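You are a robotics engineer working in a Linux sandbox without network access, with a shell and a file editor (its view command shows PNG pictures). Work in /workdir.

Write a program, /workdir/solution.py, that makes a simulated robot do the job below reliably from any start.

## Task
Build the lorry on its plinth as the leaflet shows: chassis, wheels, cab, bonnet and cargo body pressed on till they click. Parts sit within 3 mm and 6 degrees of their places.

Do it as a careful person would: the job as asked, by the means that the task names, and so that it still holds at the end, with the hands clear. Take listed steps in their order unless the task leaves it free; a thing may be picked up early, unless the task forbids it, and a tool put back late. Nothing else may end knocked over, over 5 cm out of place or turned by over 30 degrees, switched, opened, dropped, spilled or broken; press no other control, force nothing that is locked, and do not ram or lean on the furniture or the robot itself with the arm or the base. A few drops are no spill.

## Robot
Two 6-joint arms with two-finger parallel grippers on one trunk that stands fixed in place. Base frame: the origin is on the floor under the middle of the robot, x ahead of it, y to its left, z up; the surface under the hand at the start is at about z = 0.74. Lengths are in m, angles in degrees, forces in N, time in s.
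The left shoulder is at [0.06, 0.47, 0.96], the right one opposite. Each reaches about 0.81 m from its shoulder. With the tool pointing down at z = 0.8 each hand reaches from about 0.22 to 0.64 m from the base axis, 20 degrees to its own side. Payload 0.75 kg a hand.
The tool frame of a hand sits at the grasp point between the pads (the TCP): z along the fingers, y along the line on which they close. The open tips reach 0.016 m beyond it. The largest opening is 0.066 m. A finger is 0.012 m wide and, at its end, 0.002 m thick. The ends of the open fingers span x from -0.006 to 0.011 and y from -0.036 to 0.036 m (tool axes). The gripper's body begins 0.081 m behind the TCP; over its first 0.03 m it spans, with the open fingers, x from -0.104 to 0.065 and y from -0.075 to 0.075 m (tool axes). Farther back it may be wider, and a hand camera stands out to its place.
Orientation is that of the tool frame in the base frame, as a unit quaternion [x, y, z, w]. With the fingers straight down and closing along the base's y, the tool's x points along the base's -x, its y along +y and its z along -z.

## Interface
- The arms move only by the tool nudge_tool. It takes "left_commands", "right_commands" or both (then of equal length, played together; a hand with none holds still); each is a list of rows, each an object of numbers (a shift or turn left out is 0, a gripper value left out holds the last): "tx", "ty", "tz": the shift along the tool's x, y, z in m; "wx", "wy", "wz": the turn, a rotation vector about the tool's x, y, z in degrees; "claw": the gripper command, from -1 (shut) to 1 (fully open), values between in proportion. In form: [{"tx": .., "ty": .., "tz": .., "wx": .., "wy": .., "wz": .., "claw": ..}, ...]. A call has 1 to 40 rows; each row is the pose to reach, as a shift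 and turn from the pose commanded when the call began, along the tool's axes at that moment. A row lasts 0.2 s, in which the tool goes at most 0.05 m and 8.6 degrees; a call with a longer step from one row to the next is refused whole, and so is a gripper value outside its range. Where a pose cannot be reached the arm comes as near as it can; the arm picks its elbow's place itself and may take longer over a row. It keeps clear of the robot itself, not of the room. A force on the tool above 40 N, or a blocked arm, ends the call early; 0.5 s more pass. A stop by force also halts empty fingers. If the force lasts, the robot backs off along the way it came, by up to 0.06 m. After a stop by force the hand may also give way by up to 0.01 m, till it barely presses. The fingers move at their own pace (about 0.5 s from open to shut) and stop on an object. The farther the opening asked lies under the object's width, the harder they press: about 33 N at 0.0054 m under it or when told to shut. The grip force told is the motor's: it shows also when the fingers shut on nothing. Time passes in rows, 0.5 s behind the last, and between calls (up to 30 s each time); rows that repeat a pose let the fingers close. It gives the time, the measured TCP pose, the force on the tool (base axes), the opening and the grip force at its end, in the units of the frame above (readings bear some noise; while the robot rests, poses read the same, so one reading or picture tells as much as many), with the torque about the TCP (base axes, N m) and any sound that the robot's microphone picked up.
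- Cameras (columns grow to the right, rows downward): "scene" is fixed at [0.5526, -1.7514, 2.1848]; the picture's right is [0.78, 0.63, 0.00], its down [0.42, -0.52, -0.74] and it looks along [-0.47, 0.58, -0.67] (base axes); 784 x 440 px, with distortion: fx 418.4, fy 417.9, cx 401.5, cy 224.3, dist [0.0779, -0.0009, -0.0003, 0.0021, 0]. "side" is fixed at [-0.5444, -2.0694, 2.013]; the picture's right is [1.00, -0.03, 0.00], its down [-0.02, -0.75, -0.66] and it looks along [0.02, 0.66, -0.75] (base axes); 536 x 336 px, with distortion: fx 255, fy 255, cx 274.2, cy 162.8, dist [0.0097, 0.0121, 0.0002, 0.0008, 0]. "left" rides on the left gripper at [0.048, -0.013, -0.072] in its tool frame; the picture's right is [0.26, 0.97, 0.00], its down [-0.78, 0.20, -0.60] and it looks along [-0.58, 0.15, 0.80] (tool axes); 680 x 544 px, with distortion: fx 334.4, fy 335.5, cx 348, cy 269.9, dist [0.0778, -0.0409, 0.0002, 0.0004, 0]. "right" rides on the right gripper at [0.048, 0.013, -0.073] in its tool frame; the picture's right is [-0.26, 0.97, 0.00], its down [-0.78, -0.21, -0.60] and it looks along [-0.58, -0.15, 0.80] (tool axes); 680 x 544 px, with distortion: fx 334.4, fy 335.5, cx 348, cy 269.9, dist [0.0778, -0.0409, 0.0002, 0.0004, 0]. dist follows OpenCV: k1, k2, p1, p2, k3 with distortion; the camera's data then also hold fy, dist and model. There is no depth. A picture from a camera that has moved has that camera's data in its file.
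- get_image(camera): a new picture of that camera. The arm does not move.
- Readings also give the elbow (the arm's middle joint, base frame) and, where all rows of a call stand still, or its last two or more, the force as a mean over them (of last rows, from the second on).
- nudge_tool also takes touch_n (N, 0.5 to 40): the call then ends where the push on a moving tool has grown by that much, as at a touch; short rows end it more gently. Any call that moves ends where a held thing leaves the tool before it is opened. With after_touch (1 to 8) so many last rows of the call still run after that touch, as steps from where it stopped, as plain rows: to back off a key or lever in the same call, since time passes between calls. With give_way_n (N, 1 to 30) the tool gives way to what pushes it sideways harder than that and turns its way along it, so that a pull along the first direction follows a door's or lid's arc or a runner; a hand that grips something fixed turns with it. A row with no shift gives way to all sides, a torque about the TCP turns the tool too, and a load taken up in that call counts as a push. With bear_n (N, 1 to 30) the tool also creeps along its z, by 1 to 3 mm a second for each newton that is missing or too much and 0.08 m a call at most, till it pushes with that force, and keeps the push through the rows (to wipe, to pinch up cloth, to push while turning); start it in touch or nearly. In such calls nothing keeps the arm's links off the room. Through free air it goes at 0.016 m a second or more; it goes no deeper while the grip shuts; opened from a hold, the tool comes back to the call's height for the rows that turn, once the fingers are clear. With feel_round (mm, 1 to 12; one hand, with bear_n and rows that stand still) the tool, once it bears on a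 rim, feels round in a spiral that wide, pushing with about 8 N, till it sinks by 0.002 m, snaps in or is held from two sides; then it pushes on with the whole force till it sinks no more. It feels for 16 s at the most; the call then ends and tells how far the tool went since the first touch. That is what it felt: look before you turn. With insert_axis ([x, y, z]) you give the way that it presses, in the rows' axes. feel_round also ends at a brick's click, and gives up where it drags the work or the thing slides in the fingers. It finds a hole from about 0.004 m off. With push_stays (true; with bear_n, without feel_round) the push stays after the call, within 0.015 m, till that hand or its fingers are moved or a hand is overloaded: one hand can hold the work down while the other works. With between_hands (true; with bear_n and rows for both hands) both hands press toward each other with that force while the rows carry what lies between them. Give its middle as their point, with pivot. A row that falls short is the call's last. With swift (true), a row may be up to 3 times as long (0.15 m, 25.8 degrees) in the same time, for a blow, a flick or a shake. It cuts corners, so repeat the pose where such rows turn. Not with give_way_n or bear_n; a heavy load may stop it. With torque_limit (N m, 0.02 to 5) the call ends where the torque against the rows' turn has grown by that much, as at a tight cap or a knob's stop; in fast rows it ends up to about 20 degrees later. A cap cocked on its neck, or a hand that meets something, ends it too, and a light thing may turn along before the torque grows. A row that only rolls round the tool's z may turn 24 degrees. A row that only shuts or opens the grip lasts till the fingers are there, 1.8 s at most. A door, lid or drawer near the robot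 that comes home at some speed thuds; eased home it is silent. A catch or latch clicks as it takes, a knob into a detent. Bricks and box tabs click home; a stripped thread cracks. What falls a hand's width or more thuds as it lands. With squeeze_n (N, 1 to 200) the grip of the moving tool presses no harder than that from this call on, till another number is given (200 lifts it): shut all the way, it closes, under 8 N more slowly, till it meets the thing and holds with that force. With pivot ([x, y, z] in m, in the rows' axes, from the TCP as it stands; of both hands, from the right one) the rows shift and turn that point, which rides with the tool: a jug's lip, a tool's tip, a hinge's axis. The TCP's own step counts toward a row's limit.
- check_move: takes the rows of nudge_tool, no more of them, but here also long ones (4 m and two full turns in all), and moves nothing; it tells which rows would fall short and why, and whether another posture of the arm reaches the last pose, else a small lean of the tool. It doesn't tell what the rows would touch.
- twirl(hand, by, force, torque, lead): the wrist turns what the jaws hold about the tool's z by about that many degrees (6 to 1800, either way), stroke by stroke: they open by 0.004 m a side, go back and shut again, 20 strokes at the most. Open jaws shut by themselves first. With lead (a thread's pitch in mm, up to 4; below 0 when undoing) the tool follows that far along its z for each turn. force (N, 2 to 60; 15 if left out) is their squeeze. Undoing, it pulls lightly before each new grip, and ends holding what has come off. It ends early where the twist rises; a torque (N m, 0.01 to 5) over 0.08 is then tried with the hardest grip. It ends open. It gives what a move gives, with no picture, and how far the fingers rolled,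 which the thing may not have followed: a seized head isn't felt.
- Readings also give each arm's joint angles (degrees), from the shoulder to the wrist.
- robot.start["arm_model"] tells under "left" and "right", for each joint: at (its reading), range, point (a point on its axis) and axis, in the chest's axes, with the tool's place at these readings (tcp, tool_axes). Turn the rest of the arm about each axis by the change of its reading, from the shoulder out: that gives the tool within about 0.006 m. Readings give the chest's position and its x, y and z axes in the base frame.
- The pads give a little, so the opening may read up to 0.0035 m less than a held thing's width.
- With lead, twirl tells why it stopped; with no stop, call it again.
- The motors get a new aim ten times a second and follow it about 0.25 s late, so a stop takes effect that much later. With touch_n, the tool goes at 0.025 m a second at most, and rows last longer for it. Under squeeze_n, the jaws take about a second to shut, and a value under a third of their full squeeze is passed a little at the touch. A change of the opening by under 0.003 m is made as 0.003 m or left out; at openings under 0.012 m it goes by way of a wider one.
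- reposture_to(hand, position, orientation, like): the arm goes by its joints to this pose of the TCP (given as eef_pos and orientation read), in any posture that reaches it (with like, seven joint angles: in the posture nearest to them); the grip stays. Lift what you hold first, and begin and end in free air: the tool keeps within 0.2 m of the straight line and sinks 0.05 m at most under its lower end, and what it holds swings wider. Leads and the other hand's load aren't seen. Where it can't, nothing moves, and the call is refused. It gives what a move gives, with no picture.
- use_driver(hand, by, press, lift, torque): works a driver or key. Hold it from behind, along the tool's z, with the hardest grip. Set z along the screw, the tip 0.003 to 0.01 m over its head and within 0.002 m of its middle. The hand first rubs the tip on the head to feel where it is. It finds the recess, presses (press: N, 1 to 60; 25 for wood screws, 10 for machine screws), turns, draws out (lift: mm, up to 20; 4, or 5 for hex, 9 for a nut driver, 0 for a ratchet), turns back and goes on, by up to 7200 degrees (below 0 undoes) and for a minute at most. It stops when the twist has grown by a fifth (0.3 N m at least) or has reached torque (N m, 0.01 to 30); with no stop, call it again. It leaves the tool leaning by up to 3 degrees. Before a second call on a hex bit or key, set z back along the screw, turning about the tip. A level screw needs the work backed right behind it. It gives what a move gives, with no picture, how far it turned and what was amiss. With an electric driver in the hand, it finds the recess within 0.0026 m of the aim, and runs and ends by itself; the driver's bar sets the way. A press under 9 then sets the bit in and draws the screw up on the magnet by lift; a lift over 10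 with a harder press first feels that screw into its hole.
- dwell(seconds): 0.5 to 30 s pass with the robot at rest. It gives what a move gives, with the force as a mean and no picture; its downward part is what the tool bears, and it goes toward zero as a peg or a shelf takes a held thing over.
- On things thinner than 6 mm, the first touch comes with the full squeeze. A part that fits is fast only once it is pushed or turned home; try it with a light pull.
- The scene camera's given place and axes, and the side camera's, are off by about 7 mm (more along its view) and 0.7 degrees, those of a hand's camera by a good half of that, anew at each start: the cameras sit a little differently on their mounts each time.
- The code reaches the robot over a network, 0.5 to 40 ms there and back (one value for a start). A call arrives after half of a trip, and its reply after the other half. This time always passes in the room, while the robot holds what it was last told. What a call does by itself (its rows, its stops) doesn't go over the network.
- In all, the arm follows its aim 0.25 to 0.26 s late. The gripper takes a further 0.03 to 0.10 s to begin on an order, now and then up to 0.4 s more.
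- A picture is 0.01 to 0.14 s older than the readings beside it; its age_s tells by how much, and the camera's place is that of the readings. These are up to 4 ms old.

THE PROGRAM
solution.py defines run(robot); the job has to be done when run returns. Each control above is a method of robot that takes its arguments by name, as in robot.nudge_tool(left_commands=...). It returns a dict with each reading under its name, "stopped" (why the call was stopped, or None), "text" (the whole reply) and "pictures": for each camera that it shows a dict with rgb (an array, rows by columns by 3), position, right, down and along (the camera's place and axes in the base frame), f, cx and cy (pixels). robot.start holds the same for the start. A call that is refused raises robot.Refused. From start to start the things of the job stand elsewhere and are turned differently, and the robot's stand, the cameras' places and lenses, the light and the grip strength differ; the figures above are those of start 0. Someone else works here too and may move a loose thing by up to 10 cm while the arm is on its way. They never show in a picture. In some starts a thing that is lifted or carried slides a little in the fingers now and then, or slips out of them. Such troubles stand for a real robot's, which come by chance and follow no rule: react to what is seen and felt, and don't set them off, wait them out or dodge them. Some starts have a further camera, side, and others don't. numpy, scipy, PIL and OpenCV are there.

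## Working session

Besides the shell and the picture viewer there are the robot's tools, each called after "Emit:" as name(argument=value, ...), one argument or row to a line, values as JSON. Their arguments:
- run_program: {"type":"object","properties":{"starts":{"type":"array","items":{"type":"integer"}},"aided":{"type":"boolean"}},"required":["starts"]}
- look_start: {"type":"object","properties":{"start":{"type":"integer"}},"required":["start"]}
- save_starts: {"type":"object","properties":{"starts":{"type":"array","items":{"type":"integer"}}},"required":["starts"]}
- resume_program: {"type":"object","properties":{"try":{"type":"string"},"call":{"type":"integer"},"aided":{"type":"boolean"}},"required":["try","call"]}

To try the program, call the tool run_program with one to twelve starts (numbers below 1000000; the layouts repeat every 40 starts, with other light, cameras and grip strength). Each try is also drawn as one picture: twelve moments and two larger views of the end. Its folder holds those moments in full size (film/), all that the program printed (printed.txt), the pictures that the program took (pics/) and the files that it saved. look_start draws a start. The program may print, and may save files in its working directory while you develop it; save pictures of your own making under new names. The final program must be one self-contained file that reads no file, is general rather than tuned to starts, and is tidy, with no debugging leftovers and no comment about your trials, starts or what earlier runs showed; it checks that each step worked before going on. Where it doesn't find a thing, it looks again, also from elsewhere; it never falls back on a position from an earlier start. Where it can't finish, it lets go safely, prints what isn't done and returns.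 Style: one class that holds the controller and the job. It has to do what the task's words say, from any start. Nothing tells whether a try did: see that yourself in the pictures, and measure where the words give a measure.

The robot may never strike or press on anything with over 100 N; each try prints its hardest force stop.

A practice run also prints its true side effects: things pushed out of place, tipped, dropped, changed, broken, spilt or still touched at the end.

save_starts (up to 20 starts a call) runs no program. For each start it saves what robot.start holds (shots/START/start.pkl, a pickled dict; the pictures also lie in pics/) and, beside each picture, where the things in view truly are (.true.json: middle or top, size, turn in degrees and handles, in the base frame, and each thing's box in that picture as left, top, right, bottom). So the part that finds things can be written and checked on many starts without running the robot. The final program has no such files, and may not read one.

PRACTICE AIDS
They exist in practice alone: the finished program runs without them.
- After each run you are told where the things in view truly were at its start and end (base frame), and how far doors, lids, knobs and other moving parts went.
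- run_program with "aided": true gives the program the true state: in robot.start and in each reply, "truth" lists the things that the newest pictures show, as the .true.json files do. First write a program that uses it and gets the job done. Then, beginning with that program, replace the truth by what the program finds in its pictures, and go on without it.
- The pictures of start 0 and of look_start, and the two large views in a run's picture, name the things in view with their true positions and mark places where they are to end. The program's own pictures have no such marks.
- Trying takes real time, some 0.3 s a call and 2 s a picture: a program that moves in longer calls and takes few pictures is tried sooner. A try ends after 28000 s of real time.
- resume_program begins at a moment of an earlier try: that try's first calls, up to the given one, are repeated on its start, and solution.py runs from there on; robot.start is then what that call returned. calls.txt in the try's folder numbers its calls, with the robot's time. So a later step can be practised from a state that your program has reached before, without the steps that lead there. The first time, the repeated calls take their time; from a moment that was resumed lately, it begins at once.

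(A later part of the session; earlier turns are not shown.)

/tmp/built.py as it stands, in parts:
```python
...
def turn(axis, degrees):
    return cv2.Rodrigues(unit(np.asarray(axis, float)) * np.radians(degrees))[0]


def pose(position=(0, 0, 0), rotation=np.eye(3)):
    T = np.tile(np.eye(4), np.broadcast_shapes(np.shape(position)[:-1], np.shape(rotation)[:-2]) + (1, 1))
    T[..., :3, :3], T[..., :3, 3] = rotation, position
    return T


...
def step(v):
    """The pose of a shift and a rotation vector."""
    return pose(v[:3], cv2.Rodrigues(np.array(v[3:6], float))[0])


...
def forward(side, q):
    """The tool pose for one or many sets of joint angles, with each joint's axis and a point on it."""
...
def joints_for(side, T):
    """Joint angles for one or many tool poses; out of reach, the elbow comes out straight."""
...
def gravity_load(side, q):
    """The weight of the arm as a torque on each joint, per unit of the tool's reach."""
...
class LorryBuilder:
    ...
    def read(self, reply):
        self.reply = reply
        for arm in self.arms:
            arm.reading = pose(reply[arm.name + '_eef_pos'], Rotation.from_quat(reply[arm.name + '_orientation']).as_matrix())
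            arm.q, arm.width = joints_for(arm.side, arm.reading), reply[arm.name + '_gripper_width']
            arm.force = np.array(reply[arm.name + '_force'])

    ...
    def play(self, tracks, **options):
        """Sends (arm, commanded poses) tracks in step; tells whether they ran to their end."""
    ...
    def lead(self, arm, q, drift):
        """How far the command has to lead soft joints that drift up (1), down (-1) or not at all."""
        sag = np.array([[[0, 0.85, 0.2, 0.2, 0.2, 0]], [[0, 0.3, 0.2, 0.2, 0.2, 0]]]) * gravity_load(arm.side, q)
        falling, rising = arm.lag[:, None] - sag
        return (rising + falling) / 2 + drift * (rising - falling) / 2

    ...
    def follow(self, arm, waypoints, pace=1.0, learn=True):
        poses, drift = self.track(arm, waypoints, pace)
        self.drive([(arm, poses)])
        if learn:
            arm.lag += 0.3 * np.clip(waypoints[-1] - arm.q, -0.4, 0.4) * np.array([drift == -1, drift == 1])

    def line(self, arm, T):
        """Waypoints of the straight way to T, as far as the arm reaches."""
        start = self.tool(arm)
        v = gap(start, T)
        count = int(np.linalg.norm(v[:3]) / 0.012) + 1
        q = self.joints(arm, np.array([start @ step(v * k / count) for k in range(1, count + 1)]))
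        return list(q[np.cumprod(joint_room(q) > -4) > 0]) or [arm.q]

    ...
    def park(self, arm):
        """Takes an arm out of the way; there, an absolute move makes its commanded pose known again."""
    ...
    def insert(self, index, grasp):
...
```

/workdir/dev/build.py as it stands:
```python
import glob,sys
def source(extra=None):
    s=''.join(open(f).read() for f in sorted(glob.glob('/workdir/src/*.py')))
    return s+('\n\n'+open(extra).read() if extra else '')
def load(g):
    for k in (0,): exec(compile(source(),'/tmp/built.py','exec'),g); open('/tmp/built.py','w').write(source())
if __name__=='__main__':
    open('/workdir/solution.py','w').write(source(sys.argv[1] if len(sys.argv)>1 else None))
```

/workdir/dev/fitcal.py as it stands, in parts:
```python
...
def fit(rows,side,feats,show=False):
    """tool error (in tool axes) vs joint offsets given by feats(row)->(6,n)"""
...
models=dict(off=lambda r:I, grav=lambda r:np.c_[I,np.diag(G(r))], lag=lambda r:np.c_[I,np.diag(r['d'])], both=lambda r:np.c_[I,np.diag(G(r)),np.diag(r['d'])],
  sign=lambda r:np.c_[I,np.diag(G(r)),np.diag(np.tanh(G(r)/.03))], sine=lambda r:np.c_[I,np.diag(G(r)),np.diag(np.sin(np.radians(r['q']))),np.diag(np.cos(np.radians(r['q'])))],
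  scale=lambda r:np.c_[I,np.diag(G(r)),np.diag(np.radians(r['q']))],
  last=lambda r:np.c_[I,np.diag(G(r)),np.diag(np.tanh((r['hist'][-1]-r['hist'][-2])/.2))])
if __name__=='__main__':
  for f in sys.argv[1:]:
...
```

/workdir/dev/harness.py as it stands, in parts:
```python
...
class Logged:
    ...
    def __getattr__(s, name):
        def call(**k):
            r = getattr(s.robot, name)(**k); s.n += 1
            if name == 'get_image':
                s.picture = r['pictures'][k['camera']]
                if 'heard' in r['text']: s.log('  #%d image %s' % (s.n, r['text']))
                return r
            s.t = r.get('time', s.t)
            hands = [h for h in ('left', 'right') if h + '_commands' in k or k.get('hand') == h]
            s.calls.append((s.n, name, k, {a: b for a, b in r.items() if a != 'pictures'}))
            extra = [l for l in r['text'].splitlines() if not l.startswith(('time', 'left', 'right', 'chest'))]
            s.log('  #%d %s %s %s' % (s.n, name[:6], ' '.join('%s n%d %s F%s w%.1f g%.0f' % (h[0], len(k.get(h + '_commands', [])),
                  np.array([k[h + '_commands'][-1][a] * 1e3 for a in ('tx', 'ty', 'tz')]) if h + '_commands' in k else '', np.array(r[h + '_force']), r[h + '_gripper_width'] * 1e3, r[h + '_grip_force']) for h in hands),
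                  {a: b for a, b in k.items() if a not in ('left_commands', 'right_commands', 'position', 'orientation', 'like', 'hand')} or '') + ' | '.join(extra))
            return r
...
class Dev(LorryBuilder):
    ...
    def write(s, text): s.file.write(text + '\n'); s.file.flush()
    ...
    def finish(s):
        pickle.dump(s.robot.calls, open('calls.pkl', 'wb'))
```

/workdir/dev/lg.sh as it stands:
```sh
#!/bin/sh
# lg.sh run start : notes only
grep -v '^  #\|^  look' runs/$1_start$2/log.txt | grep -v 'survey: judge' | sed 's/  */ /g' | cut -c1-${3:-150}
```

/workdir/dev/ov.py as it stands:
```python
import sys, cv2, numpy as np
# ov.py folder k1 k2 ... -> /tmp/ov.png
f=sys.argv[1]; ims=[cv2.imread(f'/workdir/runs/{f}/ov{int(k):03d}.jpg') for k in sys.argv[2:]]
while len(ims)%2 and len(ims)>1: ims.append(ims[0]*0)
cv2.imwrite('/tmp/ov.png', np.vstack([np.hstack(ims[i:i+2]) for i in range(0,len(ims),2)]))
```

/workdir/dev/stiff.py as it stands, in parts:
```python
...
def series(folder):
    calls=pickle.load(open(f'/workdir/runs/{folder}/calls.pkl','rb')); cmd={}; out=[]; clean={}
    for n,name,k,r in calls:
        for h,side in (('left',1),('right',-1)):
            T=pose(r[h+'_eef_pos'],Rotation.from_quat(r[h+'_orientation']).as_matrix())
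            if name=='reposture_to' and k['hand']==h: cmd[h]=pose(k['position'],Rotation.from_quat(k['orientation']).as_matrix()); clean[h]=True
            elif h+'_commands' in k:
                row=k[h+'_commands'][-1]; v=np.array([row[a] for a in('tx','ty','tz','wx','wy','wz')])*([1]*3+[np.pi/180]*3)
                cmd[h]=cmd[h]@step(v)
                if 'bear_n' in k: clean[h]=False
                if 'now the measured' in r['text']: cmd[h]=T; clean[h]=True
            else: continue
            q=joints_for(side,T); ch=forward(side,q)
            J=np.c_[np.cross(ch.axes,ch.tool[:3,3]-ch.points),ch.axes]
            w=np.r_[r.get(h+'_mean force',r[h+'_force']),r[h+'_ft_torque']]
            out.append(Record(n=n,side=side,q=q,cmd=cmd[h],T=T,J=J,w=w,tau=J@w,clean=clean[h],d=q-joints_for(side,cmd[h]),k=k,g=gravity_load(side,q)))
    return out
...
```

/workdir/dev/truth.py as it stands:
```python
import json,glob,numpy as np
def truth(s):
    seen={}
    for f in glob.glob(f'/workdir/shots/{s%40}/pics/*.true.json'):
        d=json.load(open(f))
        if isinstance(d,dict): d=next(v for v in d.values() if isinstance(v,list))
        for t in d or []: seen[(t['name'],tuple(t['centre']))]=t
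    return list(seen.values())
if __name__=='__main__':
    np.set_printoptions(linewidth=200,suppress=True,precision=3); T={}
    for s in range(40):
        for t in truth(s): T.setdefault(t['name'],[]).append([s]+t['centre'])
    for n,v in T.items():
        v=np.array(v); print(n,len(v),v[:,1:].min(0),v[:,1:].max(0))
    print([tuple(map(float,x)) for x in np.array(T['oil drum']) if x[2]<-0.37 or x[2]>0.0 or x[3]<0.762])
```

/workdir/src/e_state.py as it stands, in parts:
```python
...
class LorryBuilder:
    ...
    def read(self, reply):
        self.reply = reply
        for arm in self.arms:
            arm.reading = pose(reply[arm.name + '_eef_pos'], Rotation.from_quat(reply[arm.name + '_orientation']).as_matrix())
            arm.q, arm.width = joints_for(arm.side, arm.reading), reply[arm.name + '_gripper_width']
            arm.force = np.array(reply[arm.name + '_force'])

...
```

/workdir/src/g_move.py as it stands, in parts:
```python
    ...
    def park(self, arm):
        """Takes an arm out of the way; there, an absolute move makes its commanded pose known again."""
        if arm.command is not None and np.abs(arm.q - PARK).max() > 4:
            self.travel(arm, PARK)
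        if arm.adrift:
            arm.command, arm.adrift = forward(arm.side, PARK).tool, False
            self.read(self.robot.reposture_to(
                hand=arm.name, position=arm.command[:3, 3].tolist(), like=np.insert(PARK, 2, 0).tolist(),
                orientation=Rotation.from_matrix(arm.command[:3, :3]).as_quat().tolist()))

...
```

```bash
cd /workdir/dev; cat > /tmp/a.py <<'EOF'
import sys; sys.path.insert(0,'/workdir/dev')
from fitcal import *
np.set_printoptions(precision=1,suppress=True,linewidth=200)
rows=pickle.load(open('/tmp/resid_013_start17.pkl','rb'))
R=[r for r in rows if r['side']==1 and r['score']>.4]
a=fit(R,1,models['grav'],True); print(a)
EOF
python3 /tmp/a.py | sed 's/  */ /g; s/ d \[.*//' | cut -c1-110
```

```text
13 0 chassis None 188 [1.5 2.8 2.3] [ 0.8 -0.8 0.6] sd [1.2 0.3 0.4]
14 0 chassis None 196 [-2.2 2.5 2.5] [ 0.4 -0.5 0.4] sd [4.3 0.3 0.6]
15 0 chassis None 13 [-1.3 0.8 0.1] [-0.2 0.2 -0.1] sd [4.3 0.3 0.6]
16 0 chassis chassis 129 [ 1.2 -3.5 -0.3] [-1.3 -0.1 -0.4] sd [1.9 0.6 0.5]
17 0 chassis chassis 99 [ 0.6 -4.6 0.7] [-2.1 0.4 -1. ] sd [1.6 0.6 0.4]
18 0 chassis chassis 111 [ 1.2 -4.5 0.7] [-2.2 0.3 -0.9] sd [1.5 0.5 0.4]
19 0 chassis chassis 56 [-1.7 -1.6 -0.4] [-0.8 0.8 -0.8] sd [1.2 0.4 0.3]
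20 0 chassis chassis 102 [ 1.8 -1.2 -0.3] [-0.5 0.2 -0.3] sd [0.3 0.3 0.2]
21 0 chassis None 56 [ 1.3 -0.9 -0.2] [-0.2 0. -0.3] sd [0.3 0.2 0.2]
22 1 wheel None 9 [0.3 0.3 0.5] [0.1 0.1 0.1] sd [0.5 0.8 0.4]
23 1 wheel None 13 [0.7 0.5 0.5] [ 0.1 -0.1 0.1] sd [0.3 0.7 0.4]
24 1 wheel None 7 [0.5 0.2 0.2] [ 0. -0.1 0.1] sd [0.3 0.5 0.3]
25 1 wheel wheel 26 [-0. -0.2 -0.4] [ 0.1 0.2 -0.3] sd [0.2 0.2 0.2]
26 1 wheel wheel 40 [-0. -0.7 -0.6] [ 0.1 0.4 -0.4] sd [0.2 0.2 0.3]
27 1 wheel wheel 41 [-0.1 -0.7 -0.6] [ 0.1 0.4 -0.4] sd [0.2 0.2 0.3]
28 1 wheel wheel 50 [-1.1 -0.3 -0.1] [ 0. 0.2 -0.2] sd [0.2 0.2 0.2]
31 1 wheel wheel 49 [-1.3 -0. 0.3] [-0. 0. -0.3] sd [0.2 0.2 0.2]
32 1 wheel None 54 [-1.3 -0.5 0.3] [-0. 0.2 -0.3] sd [0.2 0.3 0.3]
33 2 wheel None 8 [0.2 0.4 1.1] [-0.2 -0.1 -0. ] sd [0.5 0.6 0.8]
34 2 wheel None 10 [0.7 0.5 0.3] [ 0.1 -0.1 0.2] sd [0.4 0.5 0.7]
35 2 wheel None 14 [0.7 0.5 0.5] [ 0.1 -0.2 0.1] sd [0.3 0.4 0.5]
36 2 wheel wheel 94 [-1.2 -0.5 0.4] [ 0.1 0.8 -0.1] sd [0.2 0.2 0.3]
37 2 wheel wheel 108 [-1.1 -1. 0.2] [-0.2 0.7 -0.2] sd [0.2 0.2 0.2]
38 2 wheel wheel 99 [-0.8 -1.2 0.1] [-0.2 0.7 -0.2] sd [0.2 0.2 0.2]
39 2 wheel wheel 152 [-1.1 -1.4 -0.2] [-0.3 0.7 -0.3] sd [0.2 0.2 0.2]
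42 2 wheel wheel 138 [-1.6 -0.5 0.2] [ 0.1 0.6 -0.2] sd [0.2 0.2 0.2]
43 2 wheel None 216 [-2.7 -0.9 0.8] [-0. 0.6 -0.3] sd [0.2 0.3 0.3]
51 3 wheel None 172 [-1.1 1.9 0.1] [ 0.5 0.4 -0. ] sd [0.2 0.2 0.2]
52 3 wheel None 110 [-1.7 0.8 1.3] [-0.3 -0.3 -0. ] sd [0.2 0.2 0.2]
63 4 wheel None 38 [0. 0.4 3.3] [-0.9 -0.6 0.1] sd [1.6 2.2 2.3]
66 5 radiator None 4 [ 0.4 -0.1 0.2] [-0.1 -0.3 -0. ] sd [0.5 0.5 1. ]
67 5 radiator None 4 [ 0.4 -0.5 0.1] [-0.1 -0.3 -0. ] sd [0.4 0.4 0.8]
68 5 radiator None 5 [ 0.2 -0.4 -0.1] [-0.1 -0.3 -0. ] sd [0.3 0.3 0.6]
69 5 radiator radiator 56 [ 1.1 -0.5 0.3] [-0.1 -0.7 -0.1] sd [0.2 0.3 0.3]
70 5 radiator radiator 47 [ 1. -0.2 0.2] [-0.1 -0.6 -0. ] sd [0.2 0.3 0.3]
71 5 radiator radiator 54 [ 1.1 -0.1 0.3] [ 0.1 -0.6 0. ] sd [0.2 0.3 0.3]
72 5 radiator radiator 31 [ 1. -0.1 -0.3] [-0. -0.4 -0. ] sd [0.2 0.3 0.3]
73 5 radiator None 18 [ 0.9 -0.2 -0.2] [-0.1 -0.4 -0. ] sd [0.3 0.4 0.3]
74 6 engine None 7 [ 0. -0.5 -0.3] [ 0. -0.2 0. ] sd [0.3 0.7 0.8]
75 6 engine None 9 [-0.1 -0.3 -0.7] [ 0.2 -0.1 0. ] sd [0.3 0.7 0.8]
76 6 engine None 13 [-0.3 -1. -1.4] [0.4 0.1 0.1] sd [0.2 1. 0.9]
77 6 engine engine 18 [-0.6 0.1 -0.3] [-0. -0. 0.2] sd [0.2 0.3 0.2]
78 6 engine engine 27 [-0.9 0.3 -0.5] [0. 0.3 0.1] sd [0.2 0.3 0.2]
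79 6 engine engine 31 [-1. 0.2 -0.5] [0. 0.3 0.1] sd [0.2 0.3 0.2]
80 6 engine engine 42 [-1. 0.6 -0.8] [0.2 0.2 0.1] sd [0.2 0.2 0.2]
81 6 engine None 24 [-0.3 0.5 -0.8] [ 0.1 -0. 0.3] sd [0.3 0.3 0.3]
82 7 cab None 32 [0.7 1.3 0.9] [ 0.1 -0.3 0. ] sd [ 65.4 43.1 137.4]
83 7 cab None 17 [0.4 0.8 1. ] [ 0. -0.2 -0.2] sd [49.6 29.8 86.7]
84 7 cab None 8 [0.5 0.9 1.1] [ 0.1 -0.3 -0. ] sd [87.5 64.6 83.3]
85 7 cab cab 51 [ 0.6 -1. 0.8] [-0.5 -0.3 0. ] sd [0.2 0.4 0.2]
86 7 cab cab 38 [ 0.4 -0.5 0.5] [-0.4 -0.3 0.1] sd [0.2 0.4 0.2]
87 7 cab cab 18 [ 0.5 -0.4 0.3] [-0.2 -0.2 0. ] sd [0.2 0.4 0.2]
88 7 cab cab 28 [ 0.5 1.2 -0.3] [ 0.2 -0.2 0.2] sd [0.2 0.3 0.2]
90 7 cab None 33 [ 0.7 0.3 -0.2] [ 0.1 -0.3 0.2] sd [0.3 0.2 0.2]
91 7 cab None 29 [ 0.8 0.3 -0.2] [0.1 0.2 0.2] sd [0.2 0.2 0.2]
92 7 cab None 25 [0.5 0. 0.4] [-0.1 0.4 0.2] sd [0.2 0.2 0.2]
93 7 cab None 30 [ 0.1 -0.4 -0.7] [-0. 0.4 0. ] sd [0.2 0.2 0.2]
94 8 bonnet None 3 [ 0.1 -0.7 -0.4] [-0.1 0. -0.1] sd [0.8 0.6 0.8]
95 8 bonnet None 4 [-0. -0.7 -0.1] [-0.2 -0. -0.1] sd [0.7 0.7 0.8]
96 8 bonnet None 8 [-0. -0.8 0. ] [-0.1 -0.1 -0.1] sd [0.6 0.7 0.8]
97 8 bonnet bonnet 9 [ 0.1 0.3 -0.5] [ 0.1 -0. 0.1] sd [0.2 0.3 0.3]
98 8 bonnet bonnet 12 [-0.1 0.4 -0.7] [0.1 0. 0. ] sd [0.2 0.3 0.3]
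99 8 bonnet bonnet 16 [-0.2 0.4 -0.7] [0.1 0. 0.1] sd [0.2 0.3 0.3]
100 8 bonnet bonnet 35 [ 0. -0.3 -0.5] [-0.2 0.3 0.4] sd [0.2 0.2 0.2]
102 8 bonnet None 303 [ 3.1 -0.2 -1.1] [-0.3 -1.5 0.3] sd [0.2 0.2 0.2]
103 9 steering None 22 [-0.5 -1. 0.6] [-0.2 0.1 -0.1] sd [0.3 0.4 0.3]
104 9 steering None 16 [-0.6 -0.5 0.5] [-0.2 0.1 0. ] sd [0.3 0.4 0.3]
105 9 steering None 24 [-0.9 0.1 0.6] [0. 0.1 0. ] sd [0.3 0.4 0.3]
106 9 steering steering 317 [ 2.8 -0.1 0.1] [-0.2 -1.4 0.2] sd [0.2 0.2 0.2]
107 9 steering steering 306 [2.9 0.1 0.1] [-0.2 -1.3 0.2] sd [0.2 0.2 0.2]
(np.float64(31.001545467983615), np.float64(21.8423492812229), array([0.7, 0.5, 0.4, 0.1, 0.3, 0.1]), array([-
```

```bash
cd /workdir; sed -n 468,492p runs/013_start17/log.txt | sed 's/head pan[^]]*]//' | cut -c1-190; cat runs/013_start*/log.txt | grep -o 'heard[^|]*' | sort | uniq -c; cat runs/013_start*/log.txt | grep -o '| stopped[^|]*' | sed 's/[0-9]\+/N/g' | sort | uniq -c | cut -c1-220; python3 dev/ov.py 013_start17 99 102 107 109
```

```text
  #416 nudge_ l n4 [-1.   0.2  6.5] F[ 1.1 -2.8  0.2] w45.5 g32 
  #417 nudge_ l n4 [-1.1  0.3  6.4] F[-1.5  1.4 -1.6] w45.5 g32 
  #418 nudge_ l n4 [-1.1  0.3  6.4] F[ 1.3 -1.4 -0.2] w45.5 g32 
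  #419 nudge_ l n4 [-1.1  0.3  6.4] F[ 0.2 -0.9 -0.2] w45.5 g32 
  #420 nudge_ l n3 [-1.1  0.3  6.4] F[-1.   2.7 -0.5] w45.5 g32 
  #421 nudge_ l n4 [-1.1  0.3  6.4] F[-3.3  3.4 -1.4] w45.5 g32 
  #422 nudge_ l n5 [-1.1  0.3  6.4] F[-0.5  1.4 -2. ] w45.5 g32 
  #423 nudge_ l n4 [-1.   0.3  5.9] F[-0.7  0.8  1.4] w45.5 g32 
  look 100 tool moved [ 0.   0.  -0.1] left:0.73/76 radi:0.61/109 cab:0.65/470 bonn:0.59/612 carg:0.49/434
  816 8 bonnet: down [-0.6 -0.4  1.5] [-0.1 -0.7 -0.2]
  #425 nudge_ l n3 [-9.7 -5.7 19.7] F[-1.4  0.9  7. ] w45.5 g32 
  #426 nudge_ l n3 [-5.2 -2.   8.8] F[ 2.6 -3.4 15.7] w45.5 g32 
  #427 nudge_ l n3 [0.1 0.9 3.6] F[ 0.4 -1.  16. ] w45.5 g32 
  #428 nudge_ l n3 [-3.2 -1.3  6.3] F[ 0.7 -1.6 22.9] w45.5 g32 heard: snap
  #429 nudge_ l n3 [ 13.8   7.3 -36.3] F[-2.4  2.5 -1.7] w45.5 g32 
  look 101 tool moved [-0.1 -0.1  0. ] left:0.73/78 righ:0.42/58 radi:0.48/165 cab:0.30/432 bonn:0.49/756 carg:0.51/375
  #431 nudge_ l n2 [0. 0. 0.] F[-0.6  1.9 -0.4] w58.5 g0 
  #432 nudge_ l n6 [  1.7  -1.7 -45.4] F[ 0.6 -1.7  0.7] w58.5 g0 
  look 102 tool moved [ 0.1  0.  -0.1] left:0.77/90 righ:0.46/149 plin:0.55/51 chas:0.46/59 radi:0.70/130 cab:0.30/547 bonn:0.56/847 carg:0.49/531 whee:0.54/129
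  829 8 bonnet: result [ 0.  -0.   2.3] score 0.56 click True 
  829 9 steering: plan left 2.3 regrasp False [-5.1 -0.  46.9] [179.6   0.   11.8]
  #434 nudge_ l n2 [0. 0. 0.] F[ 1.3 -1.9 -0.8] w47.5 g0 
  #435 nudge_ l n22 [ 150.9 -364.3   80.1] F[-1.3 -0.2  0.1] w47.5 g0 
  look 103 tool moved [-0.3 -0.3  0.6] left:0.67/438 plin:0.52/203 whee:0.29/56 stee:0.60/199 seat:0.41/186 tank:0.63/191
  #437 nudge_ l n5 [-1.3  0.7 25.8] F[-1.2  0.6 -0.2] w47.5 g0 
     11 heard: pop
      1 heard: pop, snap
     33 heard: snap
      1 heard: thud
     30 | stopped in row N (left hand): it sank and bears again, or is held from two sides; the commanded pose is now the measured one
      4 | stopped in row N (left hand): the arm was blocked (hand on something outside); the commanded pose is now the measured one
      1 | stopped in row N (left hand): the arm was blocked; the commanded pose is now the measured one
      2 | stopped in row N (left hand): the force on the tool passed its limit at N N (the readings are from after the stop); the commanded pose is now the measured one
      1 | stopped in row N (left hand): the held thing left the tool; the commanded pose is now the measured one
      5 | stopped in row N (right hand): it sank and bears again, or is held from two sides; the commanded pose is now the measured one
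      1 | stopped in row N (right hand): the held thing left the tool; the commanded pose is now the measured one
```

View /tmp/ov.png

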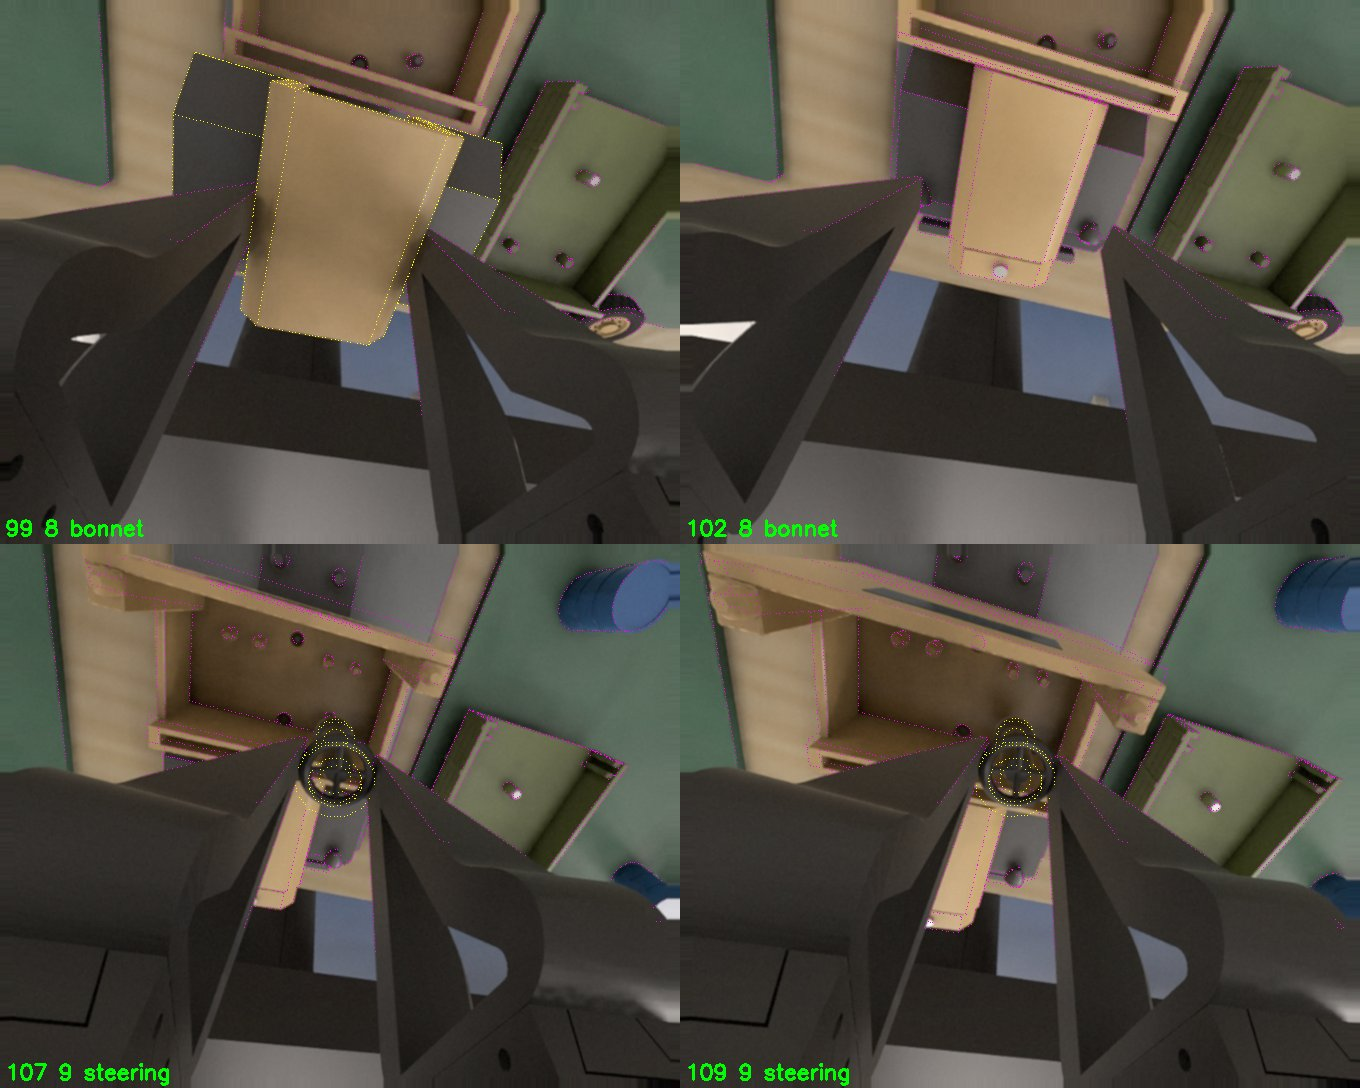

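```bash
cd /workdir; for s in 3 5 6 11 13 17 24 27 28 36; do echo "== $s"; awk '!/^  #|^  look/{tag=$2" "$3" "$4} /heard/{sub(/head pan[^]]*]/,""); print tag, $0}' runs/013_start$s/log.txt | sed 's/  */ /g; s/nudge_//' | cut -c1-130; done | head -75
```

```text
== 3
persist><lambda>>fit>insert>press_home>push>exert>drive #101  l n2 [0. 0. 0.] F[-0.7 0. 0.9] w66.0 g0 | heard: thud
== 5
0 chassis: down #62  l n3 [3.6 0. 5.3] F[ 5.3 -3.6 21.3] w39.2 g33 heard: snap
1 wheel: down #103  l n3 [4.1 3.6 1.9] F[ 3.2 18.2 -2.2] w51.8 g32 heard: snap
2 wheel: down #151  l n3 [ 1.7 11.5 17.6] F[ 3.5 14.8 0.5] w52.2 g33 heard: snap
3 wheel: down #200  r n3 [-7.6 -2.1 10.6] F[ -1.9 -20.9 1.7] w51.8 g33 heard: snap
4 wheel: down #253  r n3 [-11.6 6.3 -5.2] F[ 1.2 -22.5 -6.9] w52.2 g33 heard: snap
7 cab: down #344  l n3 [ 1.1 -2. 4.9] F[ 2.7 -4.3 17.8] w59.2 g32 heard: snap
8 bonnet: down #396  l n3 [2.6 3.5 4.8] F[ 4.5 -5.1 20.9] w45.5 g32 heard: snap
== 6
0 chassis: down #93  l n3 [2.6 3.5 7.5] F[ 2. -2.6 19.4] w39.3 g33 heard: snap
1 wheel: down #135  l n3 [ 0.8 4.8 10.5] F[-0.9 14.9 -5.4] w51.9 g33 heard: snap
1 wheel: down #194  r n3 [-4.9 -3.8 3.8] F[ 1.4 0.9 18.4] w0.0 g26 heard: pop
1 wheel: down #230  l n5 [ 6.9 -21.2 -21.3] F[ 0.4 -0.1 -0.3] w0.0 g24 heard: pop
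1 wheel: down #260  l n3 [ 7.1 -4.4 1.9] F[-2. 14.8 -0.6] w0.0 g24 heard: snap
== 11
0 chassis: down #91  l n3 [-4.4 -3.4 6.9] F[ 5.1 -4.3 24.1] w39.3 g33 heard: snap
1 wheel: down #138  l n3 [ 2.4 6.8 10.6] F[-2.2 25.6 -1.1] w52.1 g33 heard: snap
2 wheel: down #189  l n3 [14.1 11.5 4.3] F[-0.1 19.1 -4.1] w50.4 g33 heard: snap
== 13
0 chassis: down #59  l n3 [3.2 1.8 6.5] F[ 3.7 -1.1 20.7] w39.4 g34 | heard: snap
1 wheel: down #107  l n3 [1.2 2.7 9.3] F[ 4.4 24.8 4.4] w50.4 g33 | heard: snap
== 17
0 chassis: down #58  l n3 [-6.1 -1.2 7.6] F[ 2.6 -2. 16.6] w39.4 g32 heard: snap
0 chassis: down #61  l n2 [0. 0. 0.] F[ 3.2 -4.9 -1.7] w52.4 g0 heard: pop
1 wheel: down #104  l n3 [ 1.2 6.9 11. ] F[-0.3 14.3 -1.6] w50.6 g32 heard: snap
2 wheel: down #157  l n3 [-0.8 17. 17. ] F[ 0.5 25.7 4.3] w50.6 g32 heard: snap
3 wheel: down #209  r n3 [ 3.2 -5.2 5.5] F[ 0.2 -20.1 -0.6] w51.3 g29 heard: snap
4 wheel: down #260  r n3 [ 37.7 7. -23.1] F[ -2.1 -11.1 -6.6] w51.9 g32 heard: snap
7 cab: down #390  l n3 [5.5 2. 6.5] F[ 3.6 -4.1 21.1] w0.0 g25 heard: snap
8 bonnet: down #428  l n3 [-3.2 -1.3 6.3] F[ 0.7 -1.6 22.9] w45.5 g32 heard: snap
== 24
0 chassis: down #93  l n3 [-3.7 -4.8 8.5] F[ 2.1 -3.6 18.9] w39.4 g33 | heard: snap
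1 wheel: down #143  l n3 [ 7.1 4.5 -0.4] F[ 1.9 22.7 -1.7] w52.1 g33 | heard: snap
2 wheel: down #195  l n3 [ 2.1 11.3 11.9] F[ 5.4 15.1 -1.6] w50.4 g33 | heard: snap
3 wheel: down #248  r n3 [13.4 -6.3 -7.5] F[ 0.9 -19.1 -3.2] w51.8 g32 | heard: snap
4 wheel: down #302  r n3 [ 7.5 -11.5 6.1] F[ 2.5 -12. -5.4] w51.8 g33 | heard: pop
persist><lambda>>shove>shove>park>travel #603  l n18 [ -19.9 -273.9 227.3] F[-0.7 0.3 -1.8] w47.0 g29 | heard: pop
== 27
0 chassis: down #80  l n3 [1.6 0.6 5. ] F[-0.2 3.1 16.8] w39.4 g29 heard: snap
1 wheel: down #124  l n3 [-25.7 -7.9 -24.4] F[-4.7 13.4 -8.6] w52.0 g28 heard: pop
1 wheel: down #126  l n3 [-3. -3.5 2.3] F[-1.5 21.2 -2.2] w52.1 g29 heard: snap
1 wheel: plan #159  l n5 [-26.3 -2.9 -12. ] F[ 1.3 -0.7 -0.3] w52.1 g29 heard: pop
== 28
0 chassis: down #73  l n3 [0.2 5.2 7.7] F[ 0.7 -2.4 15.2] w39.4 g28 heard: snap
1 wheel: down #120  l n3 [2.6 3.9 7.6] F[-1. 18.7 -8.4] w52.1 g27 heard: snap
1 wheel: plan #152  l n5 [-28.2 1.2 1.9] F[ 0.4 0.5 -0.9] w52.1 g28 heard: pop
1 wheel: down #186  l n3 [2.6 5.2 8.9] F[ 1.8 11.9 -5.9] w52.1 g28 heard: pop, snap
1 wheel: plan #217  l n5 [28.2 -1.1 -2.9] F[ 0.4 -0.1 -1.7] w51.8 g28 heard: pop
== 36
0 chassis: down #93  l n3 [-7. -4.7 9. ] F[ 4.2 -1.9 16.4] w39.2 g33 heard: snap
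1 wheel: down #229  l n3 [ 17.5 8.5 -12.9] F[ 0.5 2.9 -2.9] w51.8 g33 heard: pop
1 wheel: down #245  l n3 [ 3.2 -12.1 4. ] F[-2.5 14.4 -5.2] w0.0 g26 heard: snap
1 wheel: plan #276  l n5 [27.6 -0. -9.4] F[ 1.2 0.3 -0.3] w52.2 g33 heard: pop
1 wheel: down #310  l n3 [-2.1 -5.6 8.2] F[-1.6 14.8 -1.7] w52.2 g33 heard: snap
```

```bash
cd /workdir; L(){ grep -A$3 "^  #$2 " runs/013_start$1/log.txt | sed 's/head pan[^]]*]//; s/nudge_//; s/  */ /g' | cut -c1-150; echo; }; L 17 52 12; L 27 109 21; L 24 288 18; L 6 188 8
```

```text
 #52 l n4 [-1.8 0.3 6.2] F[-1.2 0.7 0.3] w39.4 g32 
 131 0 chassis: caught [ 0.6 -1.3 9.6] [-0.3 -0.1 -0.1]
 #53 l n2 [0. 0. 0.] F[-0.8 -1.2 2.2] w39.4 g32 {'bear_n': 6, 'insert_axis': [-0.2589, -0.0161, 0.9658], 'feel_round': 3}the left tool went since the 
 139 0 chassis: felt [-0.8 0. 1.9] [-0.8 -1.2 -0.1]
 look 19 tool moved [0. 0.1 0. ] righ:0.49/197 plin:0.83/203 chas:0.63/793 carg:0.41/90
 139 0 chassis: down [-1.5 -0.2 1.9] [-0.9 0.2 -0. ]
 #55 l n3 [-4.5 -2.5 4.8] F[ 0.7 -1.7 7.9] w39.4 g32 
 #56 l n3 [-5.7 -0.3 5.9] F[ 2.5 -1.8 8.4] w39.4 g32 
 #57 l n3 [-3.6 -3.4 8. ] F[ 1.6 -2.4 12.7] w39.4 g32 
 #58 l n3 [-6.1 -1.2 7.6] F[ 2.6 -2. 16.6] w39.4 g32 heard: snap
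 #59 l n3 [ 26.6 9.2 -41.6] F[ 1.1 -4.4 -0.6] w39.4 g32 
 look 20 tool moved [ 0.1 -0.1 -0.1] righ:0.50/197 plin:0.84/203 chas:0.64/794 carg:0.39/96
 #61 l n2 [0. 0. 0.] F[ 3.2 -4.9 -1.7] w52.4 g0 heard: pop

 #109 r n21 [-99.6 446.4 224.1] F[-3.5 -3.2 0.4] w0.0 g22 
 look 36 tool moved [-0.3 0.2 0.1] plin:0.21/382 chas:0.24/364 whee:0.38/134 drum:0.38/66
 #111 r n5 [15.5 -5.6 27. ] F[ 1.6 2. -1. ] w0.0 g22 
 #112 r n3 [0.2 0.2 0.1] F[ 0.3 -0.3 0. ] w0.0 g22 
 #113 r n3 [-0.3 0. -0.1] F[-2.2 -1.8 0.5] w0.0 g22 
 #114 r n3 [-0. 0.1 0. ] F[-1.7 -1.9 0. ] w0.0 g21 
 look 37 tool moved [-0. -0.1 0.3] plin:0.23/305 chas:0.17/206 whee:0.55/108 carg:0.41/112 drum:0.25/76
 #116 r n3 [ 1.8 -0.5 3.2] F[-1.1 -1. -1.8] w0.0 g22 
 #117 r n3 [0. 0.1 0.1] F[0.4 0.8 1.1] w0.0 g22 
 #118 r n3 [-0.1 0.1 -0. ] F[-0.9 -0.3 0. ] w0.0 g21 
 #119 r n3 [ 0. -0. -0.] F[-0.3 -0.5 -0.3] w0.0 g22 
 #120 r n3 [19.8 1. 14.5] F[ 1. 0.9 12.2] w0.0 g22 
 #121 r n3 [ 6.1 -0.1 4.9] F[ 2. 3.4 15. ] w0.0 g22 
 #122 r n3 [4.5 1.7 5. ] F[ 1.6 2. 19.1] w0.0 g22 
 #123 r n3 [3.8 0.3 3.3] F[ 2. 1. 21.1] w0.0 g21 
 #124 l n3 [-25.7 -7.9 -24.4] F[-4.7 13.4 -8.6] w52.0 g28 heard: pop
 #125 l n3 [ 2.1 -6.1 15.3] F[-1.2 16.4 -1.9] w52.0 g29 
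 #126 l n3 [-3. -3.5 2.3] F[-1.5 21.2 -2.2] w52.1 g29 heard: snap
 #127 l n3 [16.9 15.2 -9.8] F[-1.7 3. -2.6] w52.1 g29 
 look 38 tool moved [ 0. -0.1 0.1] righ:0.43/75 plin:0.08/243 chas:0.10/322 whee:0.46/596 whee:0.53/124 whee:0.52/116 carg:0.36/441
 #129 l n2 [0. 0. 0.] F[-1.4 0.6 -1.5] w54.1 g0 
 #130 l n6 [ -1.1 0.7 -47. ] F[ 0.8 -2.1 -0.4] w54.1 g0 


 #188 r n3 [-0.1 -0.2 -0. ] F[-1.5 -1.2 -1. ] w0.0 g26 
 #189 r n3 [ 0.3 -0. -0.1] F[-1.9 -1. -0.5] w0.0 g26 
 #190 r n3 [ 0.3 0.3 -0.1] F[-1.2 -0.7 0. ] w0.0 g26 
 look 50 tool moved [-0.2 -0.2 0.1] plin:0.54/158 chas:0.29/292
 #192 r n3 [-1.2 -1.2 3.3] F[-2.2 -1.6 -0.5] w0.0 g26 
 #193 r n3 [ -8.8 -22. 17.7] F[ 3. 3.1 10.3] w0.0 g25 
 #194 r n3 [-4.9 -3.8 3.8] F[ 1.4 0.9 18.4] w0.0 g26 heard: pop
 #195 r n3 [-3.9 -3.6 2.9] F[-0.2 0.8 21.2] w0.0 g26 
 #196 r n3 [ 0.5 -3.5 3.5] F[ 0.7 2.1 22.7] w0.0 g26 
```

```bash
cd /workdir
cat > dev/fric.py <<'EOF'
from replay import *
def moves(folder):
    calls=pickle.load(open(f'/workdir/runs/{folder}/calls.pkl','rb')); cmd={}; out=[]; clean={}; last={}; tl={}
    for n,name,k,r in calls:
        for h,side in (('left',1),('right',-1)):
            T=pose(r[h+'_eef_pos'],Rotation.from_quat(r[h+'_orientation']).as_matrix()); q=joints_for(side,T)
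            if name=='reposture_to' and k['hand']==h: cmd[h]=pose(k['position'],Rotation.from_quat(k['orientation']).as_matrix()); clean[h]=True
            elif h+'_commands' in k:
                c0=joints_for(side,cmd[h])
                C=[cmd[h]@step(np.array([row[a] for a in('tx','ty','tz','wx','wy','wz')])*([1]*3+[np.pi/180]*3)) for row in k[h+'_commands']]; cmd[h]=C[-1]
                if 'now the measured' in r['text']: cmd[h]=T; clean[h]=False
                out.append(Record(n=n,side=side,q=q,q0=last[h],c0=c0,c=joints_for(side,np.array(C)),clean=clean[h],F=np.array(r[h+'_force']),g=gravity_load(side,q),t=r['time'],dt=r['time']-tl[h],grip=r[h+'_grip_force']))
            last[h]=q; tl[h]=r['time']
    return out
if __name__=='__main__':
    import matplotlib; matplotlib.use('Agg'); import matplotlib.pyplot as P
    fig,ax=P.subplots(len(sys.argv)-1,6,figsize=(18,3*(len(sys.argv)-1)),squeeze=False)
    for i,f in enumerate(sys.argv[1:]):
        M=[m for m in moves(f) if m.clean and m.side==1 and len(m.c)>=3 and np.linalg.norm(m.F)<5.5 and np.abs(m.c[-1]-m.c0).max()<8]
        for j in range(6):
            x=np.array([m.c[-2][j]-m.q0[j] for m in M]); y=np.array([m.q[j]-m.q0[j] for m in M]); g=np.array([m.g[j] for m in M])
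            ax[i,j].scatter(x,y,c=g,s=6,cmap='jet'); ax[i,j].grid(); L=[.8,2,1.5,.8,1,.8][j]; mid=np.median(x[np.abs(y)<.05]); ax[i,j].set_xlim(mid-L,mid+L); ax[i,j].set_ylim(-.8,.8)
    P.tight_layout(); P.savefig('/tmp/p.png',dpi=80)
EOF
cd dev; python3 -c "import matplotlib" && python3 fric.py 013_start5 013_start11 013_start17 013_start28
```

```text
Traceback (most recent call last):
  File "<string>", line 1, in <module>
    import matplotlib
ModuleNotFoundError: No module named 'matplotlib'
```

```bash
cd /workdir/dev; cat > plot.py <<'EOF'
import numpy as np, cv2
def panel(x,y,xl,yl,c=None,title='',size=(260,220),line=False):
    im=np.full((size[1],size[0],3),255,np.uint8)
    px=lambda a,b:(int((a-xl[0])/(xl[1]-xl[0])*size[0]),int(size[1]-(b-yl[0])/(yl[1]-yl[0])*size[1]))
    for lim,ax in((xl,0),(yl,1)):
        st=10**np.floor(np.log10((lim[1]-lim[0])/3)); st*=1 if (lim[1]-lim[0])/st<8 else 2 if (lim[1]-lim[0])/st<16 else 5
        for v in np.arange(np.ceil(lim[0]/st)*st,lim[1],st):
            a,b=(px(v,yl[0]),px(v,yl[1])) if ax==0 else (px(xl[0],v),px(xl[1],v))
            cv2.line(im,a,b,(150,)*3 if abs(v)<1e-9 else (225,)*3,1); cv2.putText(im,'%g'%round(v,4),(a[0]+1,a[1]-2),0,.3,(0,0,0))
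    c=np.zeros(len(x)) if c is None else np.asarray(c,float); cc=cv2.applyColorMap(np.uint8((c-c.min())/(np.ptp(c)+1e-9)*255)[:,None],cv2.COLORMAP_JET)[:,0]
    for a,b,k in zip(x,y,cc):
        if np.isfinite(a+b) and abs(a)<1e4 and abs(b)<1e4: cv2.circle(im,px(a,b),2,tuple(map(int,k)),-1)
    cv2.putText(im,title,(30,12),0,.4,(0,0,0)); cv2.rectangle(im,(0,0),(size[0]-1,size[1]-1),(0,0,0)); return im
def save(rows,name='/tmp/p.png'): cv2.imwrite(name,np.vstack([np.hstack(r) for r in rows]))
EOF
python3 - <<'EOF'
import re
s=open('fric.py').read()
s=s[:s.index("if __name__")]+'''if __name__=='__main__':
    from plot import *; rows=[]
    for i,f in enumerate(sys.argv[1:]):
        M=[m for m in moves(f) if m.clean and m.side==1 and len(m.c)>=3 and np.linalg.norm(m.F)<5.5 and np.abs(m.c[-1]-m.c0).max()<8]; rows.append([])
        for j in range(6):
            x=np.array([m.c[-2][j]-m.q0[j] for m in M]); y=np.array([m.q[j]-m.q0[j] for m in M]); g=np.array([m.g[j] for m in M])
            L=[.8,2,1.5,.8,1,.8][j]; mid=np.median(x[np.abs(y)<.05]); rows[-1].append(panel(x,y,(mid-L,mid+L),(-.8,.8),g,f[4:]+' q%d'%(j+1)))
    save(rows)
'''
open('fric.py','w').write(s)
EOF
python3 fric.py 013_start5 013_start11 013_start17 013_start28
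```

```text
(no output)
```

View /tmp/p.png

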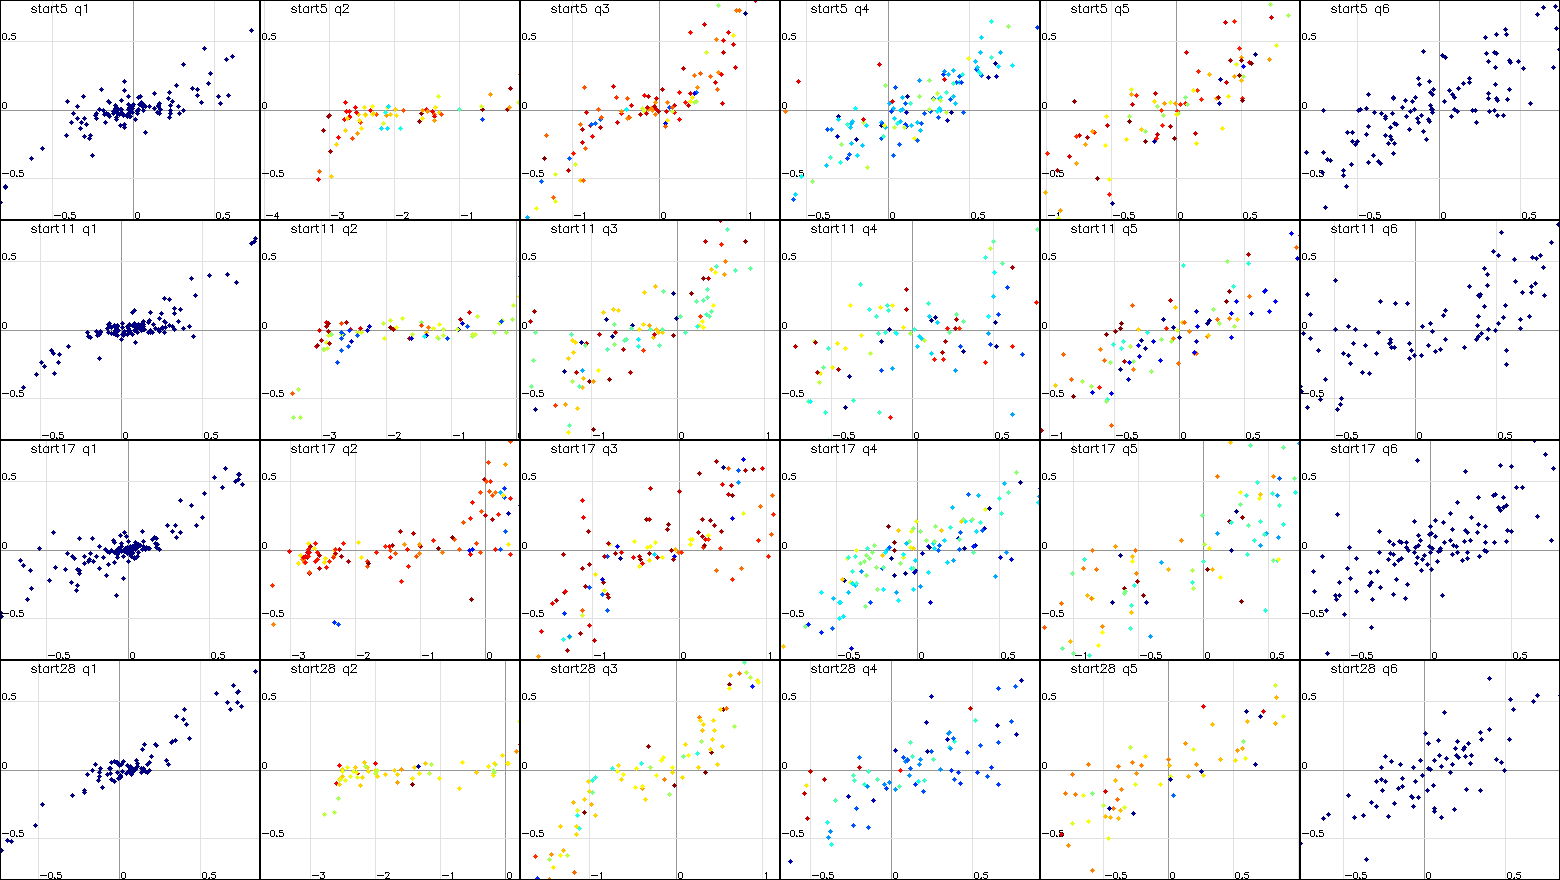

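```bash
cd /workdir; cat dev/mk.sh; cat > dev/t_id.py <<'EOF'
def run(robot):
    b = Dev(robot)
    for arm in b.arms: b.park(arm)
    Q = [joints_for(1, pose((0.36, 0.09, 0.90), turn(X, 15) @ turn(Z, -90) @ turn(Y, 180))), joints_for(-1, pose((0.48, -0.08, 0.93), turn(Z, 30) @ turn(Y, 170)))]
    for arm, q in zip(b.arms, Q): b.follow(arm, [q])
    half = np.array([0.17, 1.25, 0.6, 0.12, 0.25, 0.2])
    mid = [b.lead(arm, q[None], np.zeros((1, 6)))[0] for arm, q in zip(b.arms, Q)]
    def hold(offsets, base):
        b.play([(arm, [forward(arm.side, q + m + o).tool for o in offsets]) for arm, q, m in zip(b.arms, base, mid)])
    for _ in range(8): hold([np.zeros(6)] * 5, Q)
    for size in (0.4, 0.8, 1.1, 1.5, 2.2):
        for sign in (1, -1):
            base = [arm.q for arm in b.arms]
            for _ in range(6): hold([half * size * sign], base)
            base = [arm.q for arm in b.arms]
            for _ in range(3): hold([np.zeros(6)], base)
    base = [arm.q for arm in b.arms]
    for x in list(np.arange(0, 1.2, 0.05)) + list(np.arange(1.2, -1.2, -0.05)):
        hold([half * 0.7 * (1 if b.robot.n and x >= getattr(b, 'x', 0) else -1) + x], base); b.x = x
    random = np.random.default_rng(1)
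    for _ in range(90):
        base = [arm.q for arm in b.arms]; o = half * random.uniform(-1.4, 1.4, 6) + random.normal(size=6) * 0.12
        hold([o] * int(random.integers(1, 5)) + [np.zeros(6)], base)
    b.finish()
EOF
sh dev/mk.sh dev/t_id.py
```

```text
#!/bin/sh
# builds solution.py = src + harness + given test
cat /workdir/dev/harness.py "$1" > /tmp/t2.py && python3 /workdir/dev/build.py /tmp/t2.py && python3 -m py_compile /workdir/solution.py
```

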